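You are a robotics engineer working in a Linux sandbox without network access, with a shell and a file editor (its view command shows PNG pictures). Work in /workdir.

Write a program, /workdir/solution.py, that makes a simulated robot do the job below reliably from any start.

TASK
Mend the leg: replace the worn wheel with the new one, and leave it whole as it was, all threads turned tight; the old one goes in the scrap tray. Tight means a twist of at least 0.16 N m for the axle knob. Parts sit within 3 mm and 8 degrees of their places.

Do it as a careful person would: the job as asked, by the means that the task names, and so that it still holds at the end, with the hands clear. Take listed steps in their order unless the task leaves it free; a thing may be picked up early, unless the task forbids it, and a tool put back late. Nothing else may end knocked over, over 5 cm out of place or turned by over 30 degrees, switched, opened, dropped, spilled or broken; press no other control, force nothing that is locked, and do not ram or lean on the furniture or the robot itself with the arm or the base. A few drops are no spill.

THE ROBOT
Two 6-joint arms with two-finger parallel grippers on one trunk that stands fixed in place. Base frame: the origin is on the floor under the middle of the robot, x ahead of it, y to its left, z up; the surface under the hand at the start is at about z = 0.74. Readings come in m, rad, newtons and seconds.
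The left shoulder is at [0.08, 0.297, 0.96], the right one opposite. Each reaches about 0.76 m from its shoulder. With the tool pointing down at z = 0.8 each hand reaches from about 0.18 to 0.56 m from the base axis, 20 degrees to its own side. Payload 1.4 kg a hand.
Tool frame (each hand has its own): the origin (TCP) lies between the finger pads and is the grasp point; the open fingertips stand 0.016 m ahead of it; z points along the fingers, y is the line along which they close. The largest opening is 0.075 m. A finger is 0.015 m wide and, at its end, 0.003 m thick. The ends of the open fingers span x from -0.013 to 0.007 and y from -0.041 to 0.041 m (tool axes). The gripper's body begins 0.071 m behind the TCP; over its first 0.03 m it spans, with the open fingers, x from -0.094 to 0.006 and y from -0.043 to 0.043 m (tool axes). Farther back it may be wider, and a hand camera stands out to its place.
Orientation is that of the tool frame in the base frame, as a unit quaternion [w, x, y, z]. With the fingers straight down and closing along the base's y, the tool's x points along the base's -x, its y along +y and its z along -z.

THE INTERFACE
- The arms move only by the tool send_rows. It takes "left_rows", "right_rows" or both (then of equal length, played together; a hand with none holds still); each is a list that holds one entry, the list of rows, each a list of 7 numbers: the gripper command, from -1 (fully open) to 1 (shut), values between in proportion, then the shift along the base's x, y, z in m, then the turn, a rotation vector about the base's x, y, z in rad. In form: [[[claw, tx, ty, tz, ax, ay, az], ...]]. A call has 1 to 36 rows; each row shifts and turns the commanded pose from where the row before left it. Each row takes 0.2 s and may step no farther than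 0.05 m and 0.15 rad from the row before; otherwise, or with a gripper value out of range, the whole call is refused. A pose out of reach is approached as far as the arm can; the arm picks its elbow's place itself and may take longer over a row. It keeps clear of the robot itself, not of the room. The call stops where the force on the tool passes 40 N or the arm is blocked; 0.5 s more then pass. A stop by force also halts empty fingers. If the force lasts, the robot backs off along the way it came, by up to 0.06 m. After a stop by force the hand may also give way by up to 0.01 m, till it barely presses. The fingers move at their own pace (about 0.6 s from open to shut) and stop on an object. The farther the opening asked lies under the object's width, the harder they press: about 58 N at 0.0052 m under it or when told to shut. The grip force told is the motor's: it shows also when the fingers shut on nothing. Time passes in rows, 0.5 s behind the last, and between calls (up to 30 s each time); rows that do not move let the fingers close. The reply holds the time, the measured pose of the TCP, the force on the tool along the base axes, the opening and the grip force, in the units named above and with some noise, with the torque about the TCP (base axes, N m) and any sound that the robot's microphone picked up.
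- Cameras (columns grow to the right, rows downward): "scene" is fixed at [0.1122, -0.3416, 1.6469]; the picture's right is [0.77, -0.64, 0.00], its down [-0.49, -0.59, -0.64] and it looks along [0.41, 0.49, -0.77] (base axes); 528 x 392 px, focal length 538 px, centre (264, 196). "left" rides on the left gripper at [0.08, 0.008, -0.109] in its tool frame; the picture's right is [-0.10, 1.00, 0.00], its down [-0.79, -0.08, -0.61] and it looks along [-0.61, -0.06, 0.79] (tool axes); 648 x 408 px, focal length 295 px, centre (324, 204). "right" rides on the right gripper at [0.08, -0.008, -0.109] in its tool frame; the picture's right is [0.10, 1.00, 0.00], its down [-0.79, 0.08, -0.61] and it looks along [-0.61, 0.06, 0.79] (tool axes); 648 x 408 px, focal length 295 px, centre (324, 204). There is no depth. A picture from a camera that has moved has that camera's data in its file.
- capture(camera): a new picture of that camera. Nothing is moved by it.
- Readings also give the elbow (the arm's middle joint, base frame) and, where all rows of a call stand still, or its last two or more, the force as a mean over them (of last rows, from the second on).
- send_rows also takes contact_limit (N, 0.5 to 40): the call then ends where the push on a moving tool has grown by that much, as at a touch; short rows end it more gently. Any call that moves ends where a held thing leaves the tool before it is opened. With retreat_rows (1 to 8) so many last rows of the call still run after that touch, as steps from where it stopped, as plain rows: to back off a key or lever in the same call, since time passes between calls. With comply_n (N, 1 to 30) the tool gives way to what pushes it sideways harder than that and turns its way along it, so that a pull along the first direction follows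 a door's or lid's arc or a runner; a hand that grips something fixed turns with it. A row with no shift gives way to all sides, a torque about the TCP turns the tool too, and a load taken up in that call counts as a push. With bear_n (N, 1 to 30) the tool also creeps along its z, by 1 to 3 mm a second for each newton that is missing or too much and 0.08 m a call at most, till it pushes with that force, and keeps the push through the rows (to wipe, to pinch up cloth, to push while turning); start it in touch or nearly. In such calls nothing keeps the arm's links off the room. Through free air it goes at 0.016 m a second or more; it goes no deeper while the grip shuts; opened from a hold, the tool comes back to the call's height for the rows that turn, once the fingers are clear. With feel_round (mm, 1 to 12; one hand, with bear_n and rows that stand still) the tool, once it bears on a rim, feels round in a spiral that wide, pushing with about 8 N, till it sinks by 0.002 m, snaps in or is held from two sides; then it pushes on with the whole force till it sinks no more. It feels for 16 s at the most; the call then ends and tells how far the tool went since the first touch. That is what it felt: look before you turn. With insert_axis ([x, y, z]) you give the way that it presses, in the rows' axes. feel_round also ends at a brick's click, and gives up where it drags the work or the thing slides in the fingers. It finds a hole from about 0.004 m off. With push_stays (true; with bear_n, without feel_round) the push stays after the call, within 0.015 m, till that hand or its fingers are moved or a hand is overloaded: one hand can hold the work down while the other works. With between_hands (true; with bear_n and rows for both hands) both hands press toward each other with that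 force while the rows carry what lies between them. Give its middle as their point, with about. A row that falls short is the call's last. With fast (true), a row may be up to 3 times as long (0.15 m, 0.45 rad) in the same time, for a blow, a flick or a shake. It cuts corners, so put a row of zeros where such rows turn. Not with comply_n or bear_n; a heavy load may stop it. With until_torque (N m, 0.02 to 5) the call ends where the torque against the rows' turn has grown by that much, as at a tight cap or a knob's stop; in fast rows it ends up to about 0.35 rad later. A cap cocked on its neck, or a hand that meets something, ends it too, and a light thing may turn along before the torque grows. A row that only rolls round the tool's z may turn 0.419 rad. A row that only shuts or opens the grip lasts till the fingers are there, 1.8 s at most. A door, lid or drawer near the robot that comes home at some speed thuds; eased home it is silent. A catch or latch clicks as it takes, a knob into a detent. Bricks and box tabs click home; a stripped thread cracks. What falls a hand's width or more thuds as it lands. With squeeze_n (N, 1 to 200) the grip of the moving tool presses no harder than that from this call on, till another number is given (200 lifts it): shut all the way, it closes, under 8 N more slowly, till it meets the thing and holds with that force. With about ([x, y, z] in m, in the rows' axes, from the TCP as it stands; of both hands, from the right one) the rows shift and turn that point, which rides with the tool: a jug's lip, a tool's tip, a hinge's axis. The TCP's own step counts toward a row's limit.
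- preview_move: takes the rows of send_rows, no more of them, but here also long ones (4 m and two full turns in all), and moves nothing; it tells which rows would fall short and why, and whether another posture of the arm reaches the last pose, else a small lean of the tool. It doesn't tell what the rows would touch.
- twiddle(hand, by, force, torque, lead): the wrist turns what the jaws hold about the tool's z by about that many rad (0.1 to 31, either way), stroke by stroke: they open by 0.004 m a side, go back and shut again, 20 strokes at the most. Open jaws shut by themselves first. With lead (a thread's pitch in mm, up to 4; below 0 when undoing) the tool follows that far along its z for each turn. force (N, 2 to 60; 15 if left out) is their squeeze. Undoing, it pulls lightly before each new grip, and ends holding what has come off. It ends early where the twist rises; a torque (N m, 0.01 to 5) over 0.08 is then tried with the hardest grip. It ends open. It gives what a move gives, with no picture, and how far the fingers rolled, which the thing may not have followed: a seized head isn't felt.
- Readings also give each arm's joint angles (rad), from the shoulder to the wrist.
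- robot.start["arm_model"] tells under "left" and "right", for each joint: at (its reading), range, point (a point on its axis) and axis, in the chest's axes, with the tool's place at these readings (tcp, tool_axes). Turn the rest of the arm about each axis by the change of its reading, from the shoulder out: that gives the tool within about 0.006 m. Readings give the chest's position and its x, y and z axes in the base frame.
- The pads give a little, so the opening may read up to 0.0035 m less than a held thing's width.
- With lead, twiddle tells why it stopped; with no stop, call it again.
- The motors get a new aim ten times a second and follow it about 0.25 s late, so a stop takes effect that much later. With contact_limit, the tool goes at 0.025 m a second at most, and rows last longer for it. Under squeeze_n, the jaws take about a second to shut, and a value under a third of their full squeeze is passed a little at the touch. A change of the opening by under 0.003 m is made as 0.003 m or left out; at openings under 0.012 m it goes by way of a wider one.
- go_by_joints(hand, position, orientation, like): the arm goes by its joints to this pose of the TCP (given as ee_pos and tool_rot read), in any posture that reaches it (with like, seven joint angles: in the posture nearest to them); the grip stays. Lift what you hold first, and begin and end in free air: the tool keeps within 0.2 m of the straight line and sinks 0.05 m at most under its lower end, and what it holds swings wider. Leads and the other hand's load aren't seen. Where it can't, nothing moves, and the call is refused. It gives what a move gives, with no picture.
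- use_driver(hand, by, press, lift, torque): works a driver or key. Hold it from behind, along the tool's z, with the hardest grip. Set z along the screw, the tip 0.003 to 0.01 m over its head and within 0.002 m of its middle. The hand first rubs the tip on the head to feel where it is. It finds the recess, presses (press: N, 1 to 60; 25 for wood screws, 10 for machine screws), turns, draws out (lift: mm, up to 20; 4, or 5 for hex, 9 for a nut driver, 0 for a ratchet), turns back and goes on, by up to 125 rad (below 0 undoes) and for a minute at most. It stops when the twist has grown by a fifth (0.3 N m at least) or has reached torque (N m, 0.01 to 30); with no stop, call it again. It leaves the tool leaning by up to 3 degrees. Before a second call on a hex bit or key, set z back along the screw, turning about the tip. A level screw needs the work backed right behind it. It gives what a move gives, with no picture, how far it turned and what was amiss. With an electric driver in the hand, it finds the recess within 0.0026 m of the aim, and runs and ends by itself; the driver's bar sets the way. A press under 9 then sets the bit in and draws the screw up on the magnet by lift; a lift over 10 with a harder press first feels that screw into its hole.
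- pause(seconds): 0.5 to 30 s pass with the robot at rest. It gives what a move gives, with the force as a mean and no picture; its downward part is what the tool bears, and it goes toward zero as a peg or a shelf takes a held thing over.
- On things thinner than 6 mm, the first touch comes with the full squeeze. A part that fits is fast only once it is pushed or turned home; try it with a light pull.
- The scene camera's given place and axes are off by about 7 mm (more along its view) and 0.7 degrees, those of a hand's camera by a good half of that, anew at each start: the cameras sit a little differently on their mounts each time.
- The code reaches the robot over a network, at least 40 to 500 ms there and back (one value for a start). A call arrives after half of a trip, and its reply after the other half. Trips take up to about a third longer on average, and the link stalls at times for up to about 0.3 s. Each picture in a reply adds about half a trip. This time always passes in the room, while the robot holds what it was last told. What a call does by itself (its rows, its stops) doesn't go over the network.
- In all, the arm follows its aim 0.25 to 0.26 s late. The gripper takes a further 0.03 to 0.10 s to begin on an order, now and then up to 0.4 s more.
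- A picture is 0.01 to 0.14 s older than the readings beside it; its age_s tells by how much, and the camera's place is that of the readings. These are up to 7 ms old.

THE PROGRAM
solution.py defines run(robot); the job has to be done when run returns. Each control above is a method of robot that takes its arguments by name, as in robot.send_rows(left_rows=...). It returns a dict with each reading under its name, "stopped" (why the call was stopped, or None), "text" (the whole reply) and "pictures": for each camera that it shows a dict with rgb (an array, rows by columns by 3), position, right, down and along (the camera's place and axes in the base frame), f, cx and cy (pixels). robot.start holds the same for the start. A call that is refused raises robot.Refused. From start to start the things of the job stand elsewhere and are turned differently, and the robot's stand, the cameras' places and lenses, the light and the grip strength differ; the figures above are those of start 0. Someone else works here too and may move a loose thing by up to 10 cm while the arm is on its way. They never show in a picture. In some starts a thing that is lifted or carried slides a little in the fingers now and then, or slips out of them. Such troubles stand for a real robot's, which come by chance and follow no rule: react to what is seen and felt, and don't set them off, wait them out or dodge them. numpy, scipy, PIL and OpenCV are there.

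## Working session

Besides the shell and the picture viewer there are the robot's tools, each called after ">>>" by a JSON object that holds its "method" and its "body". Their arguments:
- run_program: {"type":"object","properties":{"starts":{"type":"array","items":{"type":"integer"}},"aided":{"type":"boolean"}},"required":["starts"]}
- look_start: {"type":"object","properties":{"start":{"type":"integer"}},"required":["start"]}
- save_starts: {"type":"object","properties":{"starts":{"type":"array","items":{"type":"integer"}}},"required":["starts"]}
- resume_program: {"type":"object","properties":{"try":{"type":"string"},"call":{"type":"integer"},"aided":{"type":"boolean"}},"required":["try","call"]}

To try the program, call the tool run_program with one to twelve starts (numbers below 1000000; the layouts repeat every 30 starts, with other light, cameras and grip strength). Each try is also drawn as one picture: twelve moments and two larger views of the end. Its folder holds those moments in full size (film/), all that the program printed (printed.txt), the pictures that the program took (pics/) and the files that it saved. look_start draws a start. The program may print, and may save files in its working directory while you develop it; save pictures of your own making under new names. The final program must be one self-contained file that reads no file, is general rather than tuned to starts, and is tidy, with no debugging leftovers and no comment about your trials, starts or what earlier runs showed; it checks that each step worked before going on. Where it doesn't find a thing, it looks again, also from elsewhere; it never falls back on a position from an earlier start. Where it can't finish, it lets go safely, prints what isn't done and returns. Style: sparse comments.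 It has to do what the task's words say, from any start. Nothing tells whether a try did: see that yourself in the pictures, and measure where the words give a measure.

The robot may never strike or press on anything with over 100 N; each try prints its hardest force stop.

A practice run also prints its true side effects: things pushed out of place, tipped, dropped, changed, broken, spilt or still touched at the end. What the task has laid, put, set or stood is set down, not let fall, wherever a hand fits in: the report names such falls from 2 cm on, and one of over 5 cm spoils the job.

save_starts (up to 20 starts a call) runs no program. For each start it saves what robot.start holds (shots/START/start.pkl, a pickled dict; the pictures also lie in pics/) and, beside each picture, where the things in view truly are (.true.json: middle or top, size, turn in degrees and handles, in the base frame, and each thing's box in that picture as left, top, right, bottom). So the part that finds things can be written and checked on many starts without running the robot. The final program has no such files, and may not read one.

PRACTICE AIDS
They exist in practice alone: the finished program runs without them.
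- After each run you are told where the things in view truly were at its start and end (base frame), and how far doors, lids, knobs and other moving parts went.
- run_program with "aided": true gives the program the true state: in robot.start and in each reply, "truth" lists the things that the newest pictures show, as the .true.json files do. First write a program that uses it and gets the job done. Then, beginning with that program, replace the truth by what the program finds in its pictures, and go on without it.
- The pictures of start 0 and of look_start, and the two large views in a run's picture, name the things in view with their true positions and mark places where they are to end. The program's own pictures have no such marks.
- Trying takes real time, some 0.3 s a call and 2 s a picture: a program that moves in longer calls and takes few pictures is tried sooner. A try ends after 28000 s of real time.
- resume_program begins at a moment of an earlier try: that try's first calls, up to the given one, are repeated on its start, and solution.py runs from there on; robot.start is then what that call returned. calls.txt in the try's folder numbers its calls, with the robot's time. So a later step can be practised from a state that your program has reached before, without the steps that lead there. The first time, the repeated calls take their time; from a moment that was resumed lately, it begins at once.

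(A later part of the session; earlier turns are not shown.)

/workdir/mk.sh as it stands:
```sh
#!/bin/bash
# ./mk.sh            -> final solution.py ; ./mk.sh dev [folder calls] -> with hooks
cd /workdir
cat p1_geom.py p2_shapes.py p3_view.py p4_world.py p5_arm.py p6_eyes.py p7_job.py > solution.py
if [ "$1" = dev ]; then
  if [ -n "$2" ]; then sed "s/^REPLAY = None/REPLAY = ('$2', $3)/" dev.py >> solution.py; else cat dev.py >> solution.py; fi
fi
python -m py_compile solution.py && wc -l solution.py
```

```bash
cd /workdir && cat off.py sn.py tr.py scan.py ed.py mont.py; ls runs | tail -30
```

```text
# offline replay: python off.py RUN NCALLS [snippet.py] ; uses current solution.py (dev build); J = the Job
import sys,os,pickle
os.makedirs('/tmp/off',exist_ok=True);src=open('/workdir/solution.py').read();args=sys.argv[1:];os.chdir('/tmp/off')
exec(compile(src,'solution.py','exec'));REPLAY=(args[0],int(args[1]))
class Stub:
    start={};Refused=KeyError
    def __getattr__(s,n):raise Done
_i=Job.__init__
def init(s,r):
    global J;J=s;_i(s,r)
Job.__init__=init
_fl=flush_views
if not os.environ.get('OV'):flush_views=VIEWS.clear
run(Stub())
if len(args)>2:exec(open('/workdir/'+args[2]).read())
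import time,copy
d=pickle.load(open(f'/workdir/runs/{REPLAY[0]}/log.pkl','rb'))['log']
A,B,name=REPLAY[1],int(args[3]),args[4]
J.eyes.known.discard(name)
for i in range(A,B):
    n,k,r=d[i]
    if n=='send_rows':
        for h in SIDE:
            if h+'_rows' in k: J.arms[h].take_in(r)
    if n=='capture':
        h=k['camera'];v=View(r['pictures'][h]);v.hand,v.camera=h,h+' camera';J.world.read(h,v.place@inv(camera_mount(h)))
        o=f'{i+1} {h[0]}';t0=time.time()
        E=copy.copy(J.eyes);E.world=copy.deepcopy(J.world);E.known=set(J.eyes.known)
        t=[x for x in r['truth'] if x['name']==NAMES.get(name,name)]
        if t:TRUTH[t[0]['name']]=t[0]
        FITS.clear();ok=Eyes.spot.__wrapped__(E,v,name,.55);T=E.world.where(name);c=TRUTH[NAMES.get(name,name)]['centre']
        F=sorted([(merit(f[0]),f[0].score,np.linalg.norm((E.world.where(v.camera)@f[0].T)[:3,3]+(0,0,HALF[name])-c)) for f in FITS if f[0].T is not None])[::-1]
        tr=[f'{s:.2f}/{m/s:.0f}' for m,s,e in F if e<.025][:1];fa=[f'{s:.2f}/{m/s:.0f}' for m,s,e in F if e>.025][:1]
        err=1e3*(T[:3,3]+(0,0,HALF[name])-c)
        o+=f" {'V' if t else '-'} {'OK' if ok else 'no'} T{tr} F{fa}"+(f' err {np.linalg.norm(err):.0f} z{err[2]:.0f} l{lean(T):.0f}' if ok else '')
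        print(o.replace("'",""),'%.1fs'%(time.time()-t0))
import sys,re
# tr.py run from to [width]
f=[l.rstrip() for l in open(f'runs/{sys.argv[1]}/trace.txt')];a,b=int(sys.argv[2]),int(sys.argv[3]);w=int(sys.argv[4]) if len(sys.argv)>4 else 200
for l in f:
    m=re.match(r'\s*(\d+) ',l)
    if not m or a<=int(m[1])<=b:
        l=re.sub(r'(?<=\S) +',' ',l).replace('[ ','[').replace(' ]',']').replace(', ',' ');print(l[:w])
import sys,re,glob,numpy as np,collections
S=collections.defaultdict(list)
for f in sorted(sum((glob.glob(f'/workdir/runs/{a}*/trace.txt') for a in sys.argv[1:] if a[0]!='-'),[])):
    L=open(f).read().split('\n');o=[];last={};ctx=''
    for l in L:
        w=l.split()
        if len(w)<2 or not w[0].isdigit():
            if l.strip(): o.append(l[:100])
            continue
        if w[1] in('carry','tighten','mount','set_down','unscrew','screw_down','approach','survey','refind'):ctx=w[1]
        m=re.match(r'\s*(\d+)\s+(see|MISS) (\w) (leg|knob|cover|tray|worn wheel|new wheel) ?([\d.]+)?/?(\d+)?',l)
        if m:
            n=m[4]
            if m[2]=='MISS' and m[5] and int(m[1])>16 and float(m[5])>0:o.append(f'{m[1]}:MISS {m[3]} {n} {m[5]}/{m[6]} ({ctx})')
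            if m[2]=='see':
                S[n].append(float(m[5]));h=re.search(r'inhand \[(.*?)\]',l);t=re.search(r'true \[(.*?)\] tilt (\d+)',l)
                if h:
                    v=np.array(h[1].split(),float)
                    if n in last and last[n][0]=='h' and np.abs(v-last[n][1]).max()>1.5:o.append(f'{m[1]}:slide {n} {np.round(v-last[n][1],1)}')
                    i=re.search(r'innov \[(.*?)\] \[(.*?)\]',l)
                    if i and (np.abs(np.array(i[1].split(),float)).max()>4 or np.abs(np.array(i[2].split(),float)[:2]).max()>4):o.append(f'{m[1]}:inhand innov {n} {i[1]} {i[2]}')
                    last[n]=('h',v)
                elif t:
                    v=np.array(t[1].split(),float)
                    if n in last and last[n][0]=='t' and np.abs(v-last[n][1])[:2].max()>2.5:o.append(f'{m[1]}:moved {n} {v-last[n][1]}')
                    last[n]=('t',v)
        if w[1] in('refind','finish') and w[1]!='finish':o.append(f'{w[0]}:'+' '.join(w[1:]))
        if w[1]=='draw_up' and ctx=='mount':o.append(f'{w[0]}:remount')
        if w[1]=='wiggle':o.append(f'{w[0]}:wig')
        if 'STOP' in l and 'until_torque' not in l and 'feel' not in l:o.append(f'{w[0]}:STOP({ctx})')
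        if w[1]=='grasp' and prev not in('unscrew','screw_down','take') :o.append(f'{w[0]}:regrasp')
        prev=w[1]
    print(f.split('/')[-2],'; '.join(o)[:900])
if '-s' in sys.argv:
  for n,v in S.items():print(n,len(v),np.percentile(v,[0,1,5,50]).round(2))
def sub(f,a,b):
    f='/workdir/'+f;s=open(f).read(); assert s.count(a)==1,(f,a,s.count(a)); open(f,'w').write(s.replace(a,b))
def between(f,a,b,new):
    f='/workdir/'+f;s=open(f).read(); assert s.count(a)==1,(f,a,s.count(a)); i=s.index(a); j=s.index(b,i+1) if b else len(s); open(f,'w').write(s[:i]+new+s[j:])
import cv2,sys,numpy as np
def mont(files,cols,out,scale=1):
    ims=[cv2.imread(f) if isinstance(f,str) else f for f in files]
    h=max(i.shape[0] for i in ims); w=max(i.shape[1] for i in ims)
    rows=(len(ims)+cols-1)//cols
    M=np.zeros((rows*h,cols*w,3),np.uint8)
    for k,i in enumerate(ims):
        M[k//cols*h:k//cols*h+i.shape[0],k%cols*w:k%cols*w+i.shape[1]]=i
    if scale!=1: M=cv2.resize(M,None,fx=scale,fy=scale,interpolation=cv2.INTER_AREA if scale<1 else cv2.INTER_CUBIC)
    cv2.imwrite(out,M)
if __name__=='__main__':
    mont(sys.argv[4:],int(sys.argv[2]),sys.argv[1],float(sys.argv[3]))
018_start11
018_start12
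018_start13
018_start14
018_start15
018_start16
018_start17
018_start6
018_start7
018_start8
018_start9
019_start48
019_start49
020_start13
021_start13
022_start13
022_start17
022_start20
022_start21
022_start22
022_start23
022_start25
022_start26
022_start27
022_start28
022_start29
022_start8
023_start21
024_start20
025_start20
```

```bash
cd /workdir && diff <(cat old/p*.py) <(cat p*.py) | wc -l; ./mk.sh dev && timeout 500 python off.py 025_start20 332 sn.py 345 cover 2>&1 | tail -15
```

```text
135
1519 solution.py
  File "solution.py", line 1459, in g
  File "solution.py", line 1169, in approach
  File "solution.py", line 748, in settle
  File "solution.py", line 729, in go
  File "<string>", line 16, in send
  File "solution.py", line 1459, in g
  File "solution.py", line 707, in send
  File "solution.py", line 1442, in call
AssertionError: ('replay differs', 165, 'send_rows', 'send_rows', ['right_rows', 'squeeze_n'], ['right_rows'])

calls 165 pics 34 misses 3
334 r V OK T[0.60/32] F[0.56/28] err 11 z9 l122 7.7s
337 r V OK T[0.56/28] F[0.61/30] err 172 z-53 l129 7.5s
339 l V OK T[0.71/38] F[0.56/35] err 22 z19 l119 10.9s
343 r V no T[0.52/37] F[0.51/45] 8.0s
```

```bash
cd /workdir && rm extra.py && ./mk.sh dev
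```

```text
1519 solution.py
```

>>> {"method": "run_program", "body": {"starts": [51,50,32,33,35,40], "aided": true}}

```text
start 51: the program ran to its end; ended at 633 s after 367 calls; force stops 0; side effects: none; picture: runs/026_start51/film.png
truly, at the start (base frame, m): clamped rollator leg middle [0.492, -0.027, 0.803], turned -92.0 degrees; new wheel middle [0.506, 0.231, 0.76], turned -101.0 degrees; hub cover middle [0.49, -0.095, 0.844], turned -92.0 degrees; axle knob middle [0.49, -0.095, 0.862], turned -92.0 degrees; worn wheel middle [0.49, -0.095, 0.817], turned -92.0 degrees; leg scrap top [0.53, -0.301, 0.744], turned -88.0 degrees; scrap tray middle [0.53, -0.301, 0.754], turned -88.0 degrees
truly, at the end (base frame, m): 
Stopped: there is no room for the cover. Not done: put the cover back, screw the knob on tight, make sure that the worn wheel is still in the tray.
calls 367 pics 67 misses 9

start 50: the program ran to its end; ended at 909 s after 526 calls; force stops 0; side effects: none; picture: runs/026_start50/film.png
truly, at the start (base frame, m): clamped rollator leg middle [0.509, -0.028, 0.803], turned -131.0 degrees; new wheel middle [0.552, 0.205, 0.76], turned -120.0 degrees; hub cover middle [0.464, -0.079, 0.844], turned -131.0 degrees; axle knob middle [0.464, -0.079, 0.862], turned -131.0 degrees; worn wheel middle [0.464, -0.079, 0.817], turned -131.0 degrees; leg scrap top [0.53, -0.293, 0.744], turned -91.0 degrees; scrap tray middle [0.53, -0.293, 0.754], turned -91.0 degrees
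truly, at the end (base frame, m): clamped rollator leg middle [0.509, -0.028, 0.803], turned -131.0 degrees; new wheel middle [0.465, -0.079, 0.817], turned -154.0 degrees; hub cover middle [0.465, -0.079, 0.844], turned -131.0 degrees; axle knob middle [0.464, -0.079, 0.862], turned -172.0 degrees; worn wheel middle [0.527, -0.294, 0.764], turned -160.0 degrees; leg scrap top [0.53, -0.293, 0.744], turned -91.0 degrees; scrap tray middle [0.53, -0.293, 0.754], turned -91.0 degrees
calls 526 pics 99 misses 11

start 32: the program ran to its end; ended at 850 s after 510 calls; force stops 0; side effects: none; picture: runs/026_start32/film.png
truly, at the start (base frame, m): clamped rollator leg middle [0.443, 0.037, 0.803], turned -72.0 degrees; new wheel middle [0.42, 0.279, 0.76], turned -118.0 degrees; hub cover middle [0.463, -0.028, 0.844], turned -72.0 degrees; axle knob middle [0.463, -0.028, 0.862], turned -72.0 degrees; worn wheel middle [0.463, -0.028, 0.817], turned -72.0 degrees; leg scrap top [0.456, -0.269, 0.744], turned -72.0 degrees; scrap tray middle [0.456, -0.269, 0.754], turned -72.0 degrees
truly, at the end (base frame, m): clamped rollator leg middle [0.443, 0.037, 0.803], turned -72.0 degrees; new wheel middle [0.464, -0.027, 0.817], turned -154.0 degrees; hub cover middle [0.463, -0.027, 0.844], turned -73.0 degrees; axle knob middle [0.463, -0.028, 0.862], turned -97.0 degrees; worn wheel middle [0.452, -0.272, 0.764], turned -100.0 degrees; leg scrap top [0.456, -0.269, 0.744], turned -72.0 degrees; scrap tray middle [0.456, -0.269, 0.754], turned -72.0 degrees
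calls 510 pics 97 misses 3

start 33: the program ran to its end; ended at 783 s after 524 calls; force stops 0; side effects: none; picture: runs/026_start33/film.png
truly, at the start (base frame, m): clamped rollator leg middle [0.359, 0.038, 0.803], turned -37.0 degrees; new wheel middle [0.495, 0.274, 0.76], turned -96.0 degrees; hub cover middle [0.413, -0.003, 0.844], turned -37.0 degrees; axle knob middle [0.413, -0.003, 0.862], turned -37.0 degrees; worn wheel middle [0.413, -0.003, 0.817], turned -37.0 degrees; leg scrap top [0.473, -0.227, 0.744], turned -116.0 degrees; scrap tray middle [0.473, -0.227, 0.754], turned -116.0 degrees
truly, at the end (base frame, m): clamped rollator leg middle [0.359, 0.038, 0.803], turned -37.0 degrees; new wheel middle [0.414, -0.003, 0.817], turned -134.0 degrees; hub cover middle [0.414, -0.003, 0.844], turned -36.0 degrees; axle knob middle [0.413, -0.003, 0.862], turned -26.0 degrees; worn wheel middle [0.469, -0.23, 0.764], turned -66.0 degrees; leg scrap top [0.473, -0.227, 0.744], turned -116.0 degrees; scrap tray middle [0.473, -0.227, 0.754], turned -116.0 degrees
calls 524 pics 97 misses 8

start 35: the program ran to its end; ended at 934 s after 637 calls; force stops 0; side effects: none; picture: runs/026_start35/film.png
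truly, at the start (base frame, m): clamped rollator leg middle [0.443, 0.039, 0.803], turned -61.0 degrees; new wheel middle [0.453, 0.269, 0.76], turned -84.0 degrees; hub cover middle [0.475, -0.02, 0.844], turned -61.0 degrees; axle knob middle [0.475, -0.02, 0.862], turned -61.0 degrees; worn wheel middle [0.475, -0.02, 0.817], turned -61.0 degrees; leg scrap top [0.427, -0.249, 0.744], turned -83.0 degrees; scrap tray middle [0.427, -0.249, 0.754], turned -83.0 degrees
truly, at the end (base frame, m): clamped rollator leg middle [0.443, 0.039, 0.803], turned -61.0 degrees; new wheel middle [0.476, -0.021, 0.817], turned -130.0 degrees; hub cover middle [0.476, -0.021, 0.844], turned -64.0 degrees; axle knob middle [0.475, -0.021, 0.862], turned -86.0 degrees; worn wheel middle [0.426, -0.249, 0.764], turned -86.0 degrees; leg scrap top [0.427, -0.249, 0.744], turned -83.0 degrees; scrap tray middle [0.427, -0.249, 0.754], turned -83.0 degrees
calls 637 pics 118 misses 7

start 40: the program ran to its end; ended at 688 s after 448 calls; force stops 0; side effects: none; picture: runs/026_start40/film.png
truly, at the start (base frame, m): clamped rollator leg middle [0.454, 0.007, 0.803], turned -93.0 degrees; new wheel middle [0.484, 0.269, 0.76], turned -67.0 degrees; hub cover middle [0.451, -0.06, 0.844], turned -93.0 degrees; axle knob middle [0.451, -0.06, 0.862], turned -93.0 degrees; worn wheel middle [0.451, -0.06, 0.817], turned -93.0 degrees; leg scrap top [0.475, -0.265, 0.744], turned -66.0 degrees; scrap tray middle [0.475, -0.265, 0.754], turned -66.0 degrees
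truly, at the end (base frame, m): clamped rollator leg middle [0.454, 0.007, 0.803], turned -93.0 degrees; new wheel middle [0.484, 0.269, 0.76], turned -67.0 degrees; hub cover middle [0.269, -0.061, 0.759], turned -13.0 degrees; axle knob middle [0.291, -0.164, 0.749], turned -85.0 degrees; worn wheel middle [0.452, -0.06, 0.817], turned -84.0 degrees; leg scrap top [0.475, -0.265, 0.744], turned -66.0 degrees; scrap tray middle [0.475, -0.265, 0.754], turned -66.0 degrees
Stopped: there is no room for the cover. Not done: take the cover off, put the worn wheel in the scrap tray, put the new wheel on, put the cover back, screw the knob on tight, make sure that the worn wheel is still in the tray.
calls 448 pics 75 misses 12
```

```bash
cd /workdir && python scan.py 026; grep -n "refind\|take \|set_down\|mount\|spot\|free_spot\|carry " runs/026_start51/trace.txt | cut -c1-150 | tail -30
```

```text
026_start32 261:wig
026_start33 380:MISS l knob 0.34/8 (mount)
026_start35 337:MISS l new wheel 0.08/26 (approach); 337:refind left new wheel; 342:moved new wheel [19. 91.  0.]
026_start40 181:refind right cover; 186:MISS r cover 0.28/21 (refind); 229:refind right cover; 266:refind right cover; 290:refind right cover; 296:MISS r cover 0.31/23 (refind); 299:moved cover [ 82. -57.   0.]; 334:refind right cover; 371:refind right cover; 410:refind right cover
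026_start50 264:wig
026_start51 235:MISS l new wheel 0.04/15 (approach); 235:refind left new wheel; 241:moved new wheel [-76.  53.   0.]; 276:wig; 323:refind right cover; 329:MISS r cover 0.28/20 (refind); 332:moved cover [44. 30.  0.]
36: 14 carry knob table 
40: 14  take right knob 
236:131  set_down right table 
237:131   free_spot right [] 
256:150 carry cover table 
261:151  take right cover 
282:167  set_down right table 
283:167   free_spot right [] 
302:186 carry worn wheel tray 
306:186  take right worn wheel 
330:204  set_down right tray 
350:224 carry new wheel leg 
356:226  take left new wheel 
365:235  refind left new wheel 
380:242  take left new wheel 
395:257  mount left 
453:304 carry cover leg 
459:306  take right cover 
475:322  mount right 
477:323  refind right cover 
495:333  take right cover 
510:348  set_down right leg 
511:348   free_spot right [] 
516:350  set_down right 
517:350   free_spot right [] 
```

```bash
cd /workdir && python tr.py 026_start51 304 367 230
```

```text
304 r t530 n11 at [296.6 -252.3 1017.4] az9.8 lag [0.2 -1.3 1.6] [0.2 -0.3 -0.2] f [-0.1 0.1 -0.3] [0.02 0.03 0.04] w74.8
304 carry cover leg
304 plan cover [0.492 -0.107 0.836]
304 -> right 12 66
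304 withdraw left
305 l t531 n1 at [497.5 -114.1 922.3] az-43.1 lag [2.3 -3.6 3.8] [-1.4 -1.4 0.1] f [3.7 -2.7 0.0] [0.03 0.05 0.01] w54.0
306 l t536 n20 at [299.4 242.3 1026.9] az-10.3 lag [3.1 -7.3 10.4] [-0.3 -2.6 -0.2] f [-0.2 -0.2 -0.1] [0.0 -0.05 0.01] w54.0
306 take right cover
306 grasp right cover
307 approach right cover [0.001 -0.002 0.018]
308 r t538 n2 at [296.5 -252.2 1017.6] az9.9 lag [0.1 -1.4 1.8] [0.3 -0.3 -0.] f [-1.1 -0.6 -1.1] [-0.02 0.0 -0.01] w59.6
309 r t540 n6 at [304.7 -167.7 922.2] az28.4 lag [1.5 -2.6 4.3] [0.5 -0.5 -0.7] f [1.6 -0.8 0.6] [-0.02 0.0 0.01] w59.6
310 r t542 n5 at [304.2 -167. 833.3] az28.5 lag [1.1 -2. 5.7] [0.6 -0.5 -0.6] f [-0.3 -0.9 0.5] [-0.01 -0.01 0.01] w59.6
312 see r cover 0.67/83 innov [1.2 -0.4 0.6] [0. 0. -0.6] | in leg [69.1 -182.8 -0.] lean 0.1 yaw 5.6 | true [307. -162. 740.] tilt 0 yaw -84.0 est [304.9 -164.6 739.6] -88.0
313 r t546 n2 at [303.8 -167.7 790.2] az29.0 lag [1.2 -2. 2.6] [0.4 -0.3 -0.3] f [1.4 0.4 0.2] [0.0 0.05 0.02] w59.6
315 see r cover 0.69/83 innov [0.5 0.1 -0.3] [-0.1 -0.1 0.5] | in leg [69.1 -182.5 -0.] lean 0.1 yaw 5.7 | true [307. -162. 740.] tilt 0 yaw -84.0 est [305.1 -164.7 739.7] -87.8
316 r t550 n2 at [304. -167. 760.7] az29.0 lag [1. -1. 3.1] [0.5 -0.5 -0.4] f [0.0 0.4 0.4] [0.0 0.01 -0.03] w59.6 {'contact_limit': 9}
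318 see r cover 0.69/83 innov [-0.2 0.3 -0.5] [-0.2 -0.1 1.2] | in leg [69.1 -182.4 -0.] lean 0.1 yaw 8.3 | true [307. -162. 740.] tilt 0 yaw -84.0 est [305.1 -164.7 739.6] -85.3
319 r t553 n1 at [302.2 -167.8 757.5] az31.9 lag [-0.8 -1.8 -0.3] [0.1 0.2 -0.1] f [0.5 -0.1 -1.7] [0.01 -0.05 -0.05] w59.6
320 r t554 n1 at [304. -166. 758.] az32.0 lag [1. -0. 0.3] [0.2 -0. 0.1] f [-0.3 -1.0 0.6] [0.01 -0.01 0.02] w59.6
320 clasp right cover
321 r t557 n3 at [304.3 -165.5 758.1] az32.0 lag [1.2 0.5 0.4] [0.2 -0.1 0.] f [0.5 0.4 1.7] [-0.01 0.03 -0.04] w38.6 {'squeeze_n': 30}
322 r t558 n2 at [304.3 -165.7 790.2] az32.0 lag [0.1 -0.1 -2.8] [-0.2 0.1 -0.] f [0.9 -0.5 -0.6] [-0.01 0.0 -0.02] w38.6
322 mount right
323 >> ['heard: thud' 'stopped in row 6 (right hand): the held thing left the tool; the commanded pose is now the measured one']
323 refind right cover
324 r t562 n2 at [304.3 -166.5 916.2] az32.4 lag [0.1 -0.1 0.1] [0.1 0.1 -0.1] f [-0.1 -0.4 0.1] [0.01 0.0 0.02] w74.6
325 r t563 n1 at [303.6 -166.7 917.2] az32.3 lag [-0.8 0.1 -0.8] [-0.1 0.1 -0.] f [-1.0 -1.2 -1.9] [-0.02 -0.02 0.04] w74.6
325 withdraw left
326 l t564 n1 at [298.4 247. 1021.] az-10.2 lag [1.6 -3.3 4.8] [-0.2 -1.7 -0.2] f [0.5 -0.7 0.1] [-0.01 -0.01 -0.01] w54.0
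326 watch right
327 r t566 n8 at [398. -260.5 969.9] az58.9 lag [-1.9 -0.9 0.8] [-0.2 -0. -0.4] f [-2.5 1.1 -2.0] [-0.04 -0.03 0.0] w74.6
329 MISS r cover 0.28/20 innov [0.3 -0.2 -22.6] [0. -0. 0.7]
329 locate cover right left
329 withdraw right 0
330 r t571 n11 at [297.3 -251.9 1015.2] az9.8 lag [0.3 -0.5 -0.4] [0.2 0.2 -0.] f [0.4 -0.1 0.1] [-0.01 0.03 -0.01] w74.6
332 MISS r cover
332 see r cover 0.87/48 | in leg [41.1 -140.6 15.] lean 179.1 yaw 93.6 | true [351. -132. 740.] tilt 178 yaw -4.0 est [348.6 -139.4 754.7] -0.0
332 withdraw right
332 plan cover [0.492 -0.107 0.837]
332 -> right 12 66
332 withdraw left
333 l t583 n1 at [298.9 246.8 1020.5] az-10.2 lag [2.1 -3.6 4.3] [-0.2 -1.8 -0.2] f [0.4 -0.4 0.9] [0.02 0.01 0.04] w54.0
333 take right cover
333 grasp right cover
334 approach right cover [0.007 -0.004 -0.006]
335 r t587 n2 at [296.9 -251.7 1015.7] az9.7 lag [-0.1 -0.3 -0.] [-0.1 0.2 -0.1] f [0.4 0.3 -0.6] [-0.04 -0.04 0.01] w59.8
336 r t590 n9 at [341.5 -145.6 918.2] az30.5 lag [0.3 -1.7 0.3] [0.1 -0.1 -0.4] f [-0.4 -1.2 1.0] [-0.04 0.03 0.01] w59.8
337 r t591 n4 at [342.4 -144.9 832.7] az30.8 lag [1.3 -1.2 2.1] [0.2 -0.3 -0.1] f [0.2 0.6 0.1] [0.0 0.02 0.02] w59.8
339 see r cover 0.80/63 innov [-1.1 3. -1.8] [0.7 0.2 -0.] | in leg [39.5 -140.8 16.6] lean 179.6 yaw 93.7 | true [351. -132. 740.] tilt 178 yaw -4.0 est [348. -137.9 756.1] 0.0
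340 r t595 n3 at [339.8 -143.9 794.3] az30.8 lag [-1. -1.4 2.] [0.1 0. -0.1] f [-0.7 0.1 0.6] [0.04 0.03 -0.01] w59.8
342 see r cover 0.73/65 innov [-0.8 0.9 1.6] [-0.2 -0.2 -0.] | in leg [39.2 -140.3 15.7] lean 179.6 yaw 93.7 | true [351. -132. 740.] tilt 178 yaw -4.0 est [348.2 -137.6 755.2] -0.0
343 r t599 n3 at [341.8 -141.4 763.3] az30.7 lag [1. 0.7 2.1] [0.2 0. -0.1] f [0.3 0.0 2.0] [-0.05 0.04 -0.03] w59.8 {'contact_limit': 9}
345 see r cover 0.72/65 innov [-0.7 0.8 1.2] [0. -0.1 -0.1] | in leg [39.1 -140.2 15.2] lean 179.6 yaw 93.8 | true [351. -132. 740.] tilt 178 yaw -4.0 est [348. -137.7 754.6] -0.0
346 r t602 n1 at [340.8 -142. 760.9] az30.6 lag [0.5 -0.1 0.2] [-0. 0.1 -0.3] f [0.2 0.2 1.2] [-0.02 0.03 -0.02] w59.8
346 clasp right cover
347 r t605 n3 at [340.1 -141.4 760.3] az31.2 lag [-0.1 0.2 -0.3] [0.2 -0.1 0.2] f [-0.6 -0.1 0.3] [0.01 -0.01 0.01] w37.2 {'squeeze_n': 30}
348 r t606 n3 at [337.8 -143. 791.2] az31.2 lag [-2. -2.1 -4.] [-0.3 0.5 -0.] f [-0.3 0.0 -1.1] [0.02 -0.02 0.01] w37.2
348 set_down right leg
348 free_spot right []
348 finish
349 l t609 n2 at [298.3 246.4 1019.7] az-10.2 lag [1.7 -3.4 3.3] [-0.2 -1.5 -0.1] f [-0.5 -0.4 0.4] [-0.02 0.0 0.0] w75.0
349 withdraw left
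350 l t610 n1 at [298.4 246.4 1019.7] az-10.2 lag [1.7 -3.9 3.6] [-0.2 -1.6 -0.2] f [-0.1 -0.3 -0.1] [0.02 0.0 -0.02] w75.0
350 set_down right
350 free_spot right []
350 sink [0.338 -0.143 0.74]
351 r t612 n1 at [337.9 -143.5 790.3] az31.2 lag [0.2 -0.5 3.1] [0. -0.1 -0.] f [-0.4 0.9 0.4] [-0.01 0.01 0.01] w37.2
352 r t614 n1 at [337.1 -144.4 785.2] az31.0 lag [-0.6 -1.2 1.9] [-0.2 -0. -0.2] f [0.0 0.4 1.5] [-0.02 0.04 0.02] w37.2
353 r t614 n1 at [337.3 -144. 782.4] az31.2 lag [-0.3 -1.2 3.2] [-0.1 -0.1 -0.1] f [0.0 -0.7 1.0] [-0.05 0.04 0.0] w37.2
354 r t616 n1 at [337.8 -143.7 778.] az31.2 lag [0.1 -0.7 2.8] [-0.1 -0.1 -0.] f [-0.6 -0.1 0.4] [0.02 0.04 0.02] w37.2
355 r t616 n1 at [337.1 -144.5 773.4] az31.2 lag [-0.5 -1.5 2.1] [-0.1 0.1 -0.1] f [0.2 0.4 0.8] [-0.01 0.01 -0.05] w37.2
356 r t618 n1 at [337.7 -143.9 770.5] az31.1 lag [-0.2 -0.5 3.3] [-0. -0.2 -0.1] f [-0.7 -1.0 0.1] [-0.01 0.05 0.01] w37.2
357 r t618 n1 at [337.6 -143.7 765.9] az31.1 lag [-0.3 -0.4 2.7] [-0.1 -0.1 -0.1] f [0.0 0.1 0.2] [-0.01 0.02 0.0] w37.2
358 r t620 n1 at [337.4 -143.1 762.1] az31.4 lag [-0.3 -0. 2.8] [-0.1 -0. 0.2] f [0.3 -0.5 -2.0] [0.01 -0.03 0.04] w37.2
359 r t621 n1 at [338.3 -142.8 759.9] az31.3 lag [0.5 0.3 4.6] [0. -0.2 0.1] f [0.3 0.4 0.4] [0.02 0.01 0.03] w37.2
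360 r t622 n1 at [340.9 -141.5 759.7] az31.2 lag [3.2 1.4 8.6] [0.6 -1.1 -0.1] f [-0.8 0.1 2.9] [-0.04 0.05 0.02] w37.2
361 r t623 n1 at [345.6 -139.1 759.4] az31.3 lag [7.7 3.9 12.5] [1.1 -2.2 0.] f [-0.9 -1.1 4.5] [-0.01 0.04 0.0] w37.2
362 r t624 n1 at [342.5 -140.4 759.9] az31.4 lag [4.6 2.7 5.9] [0.7 -1.2 0.1] f [-0.6 0.0 -0.5] [0.02 -0.07 0.03] w37.2
362 let_go right cover
363 r t625 n2 at [340.5 -141.6 758.6] az31.4 lag [2.8 1.3 4.5] [0.4 -0.6 0.1] f [0.7 -0.8 0.9] [0.01 -0.04 -0.01] w60.0
364 r t627 n4 at [337.7 -143.7 809.3] az31.3 lag [-2.4 -2.4 0.6] [-0.4 0.5 -0.1] f [-0.1 0.3 -0.8] [0.01 -0.01 -0.03] w60.0
365 r t629 n2 at [338.4 -143.2 809.7] az31.2 lag [-1.9 -1.7 1.] [-0.3 0.3 -0.2] f [-0.8 0.4 0.5] [0.02 0.0 0.03] w75.0
365 withdraw right
366 r t630 n5 at [336.7 -145. 918.1] az31.2 lag [-1.4 -2.1 0.1] [-0.1 0.4 -0.] f [-0.9 -0.9 -0.7] [0.01 -0.01 0.01] w75.0
367 r t633 n9 at [296.5 -251.3 1016.5] az10.4 lag [-0.3 -0.8 0.9] [0.3 0.1 0.4] f [-0.6 0.7 -0.3] [0.01 -0.01 0.01] w75.0
```

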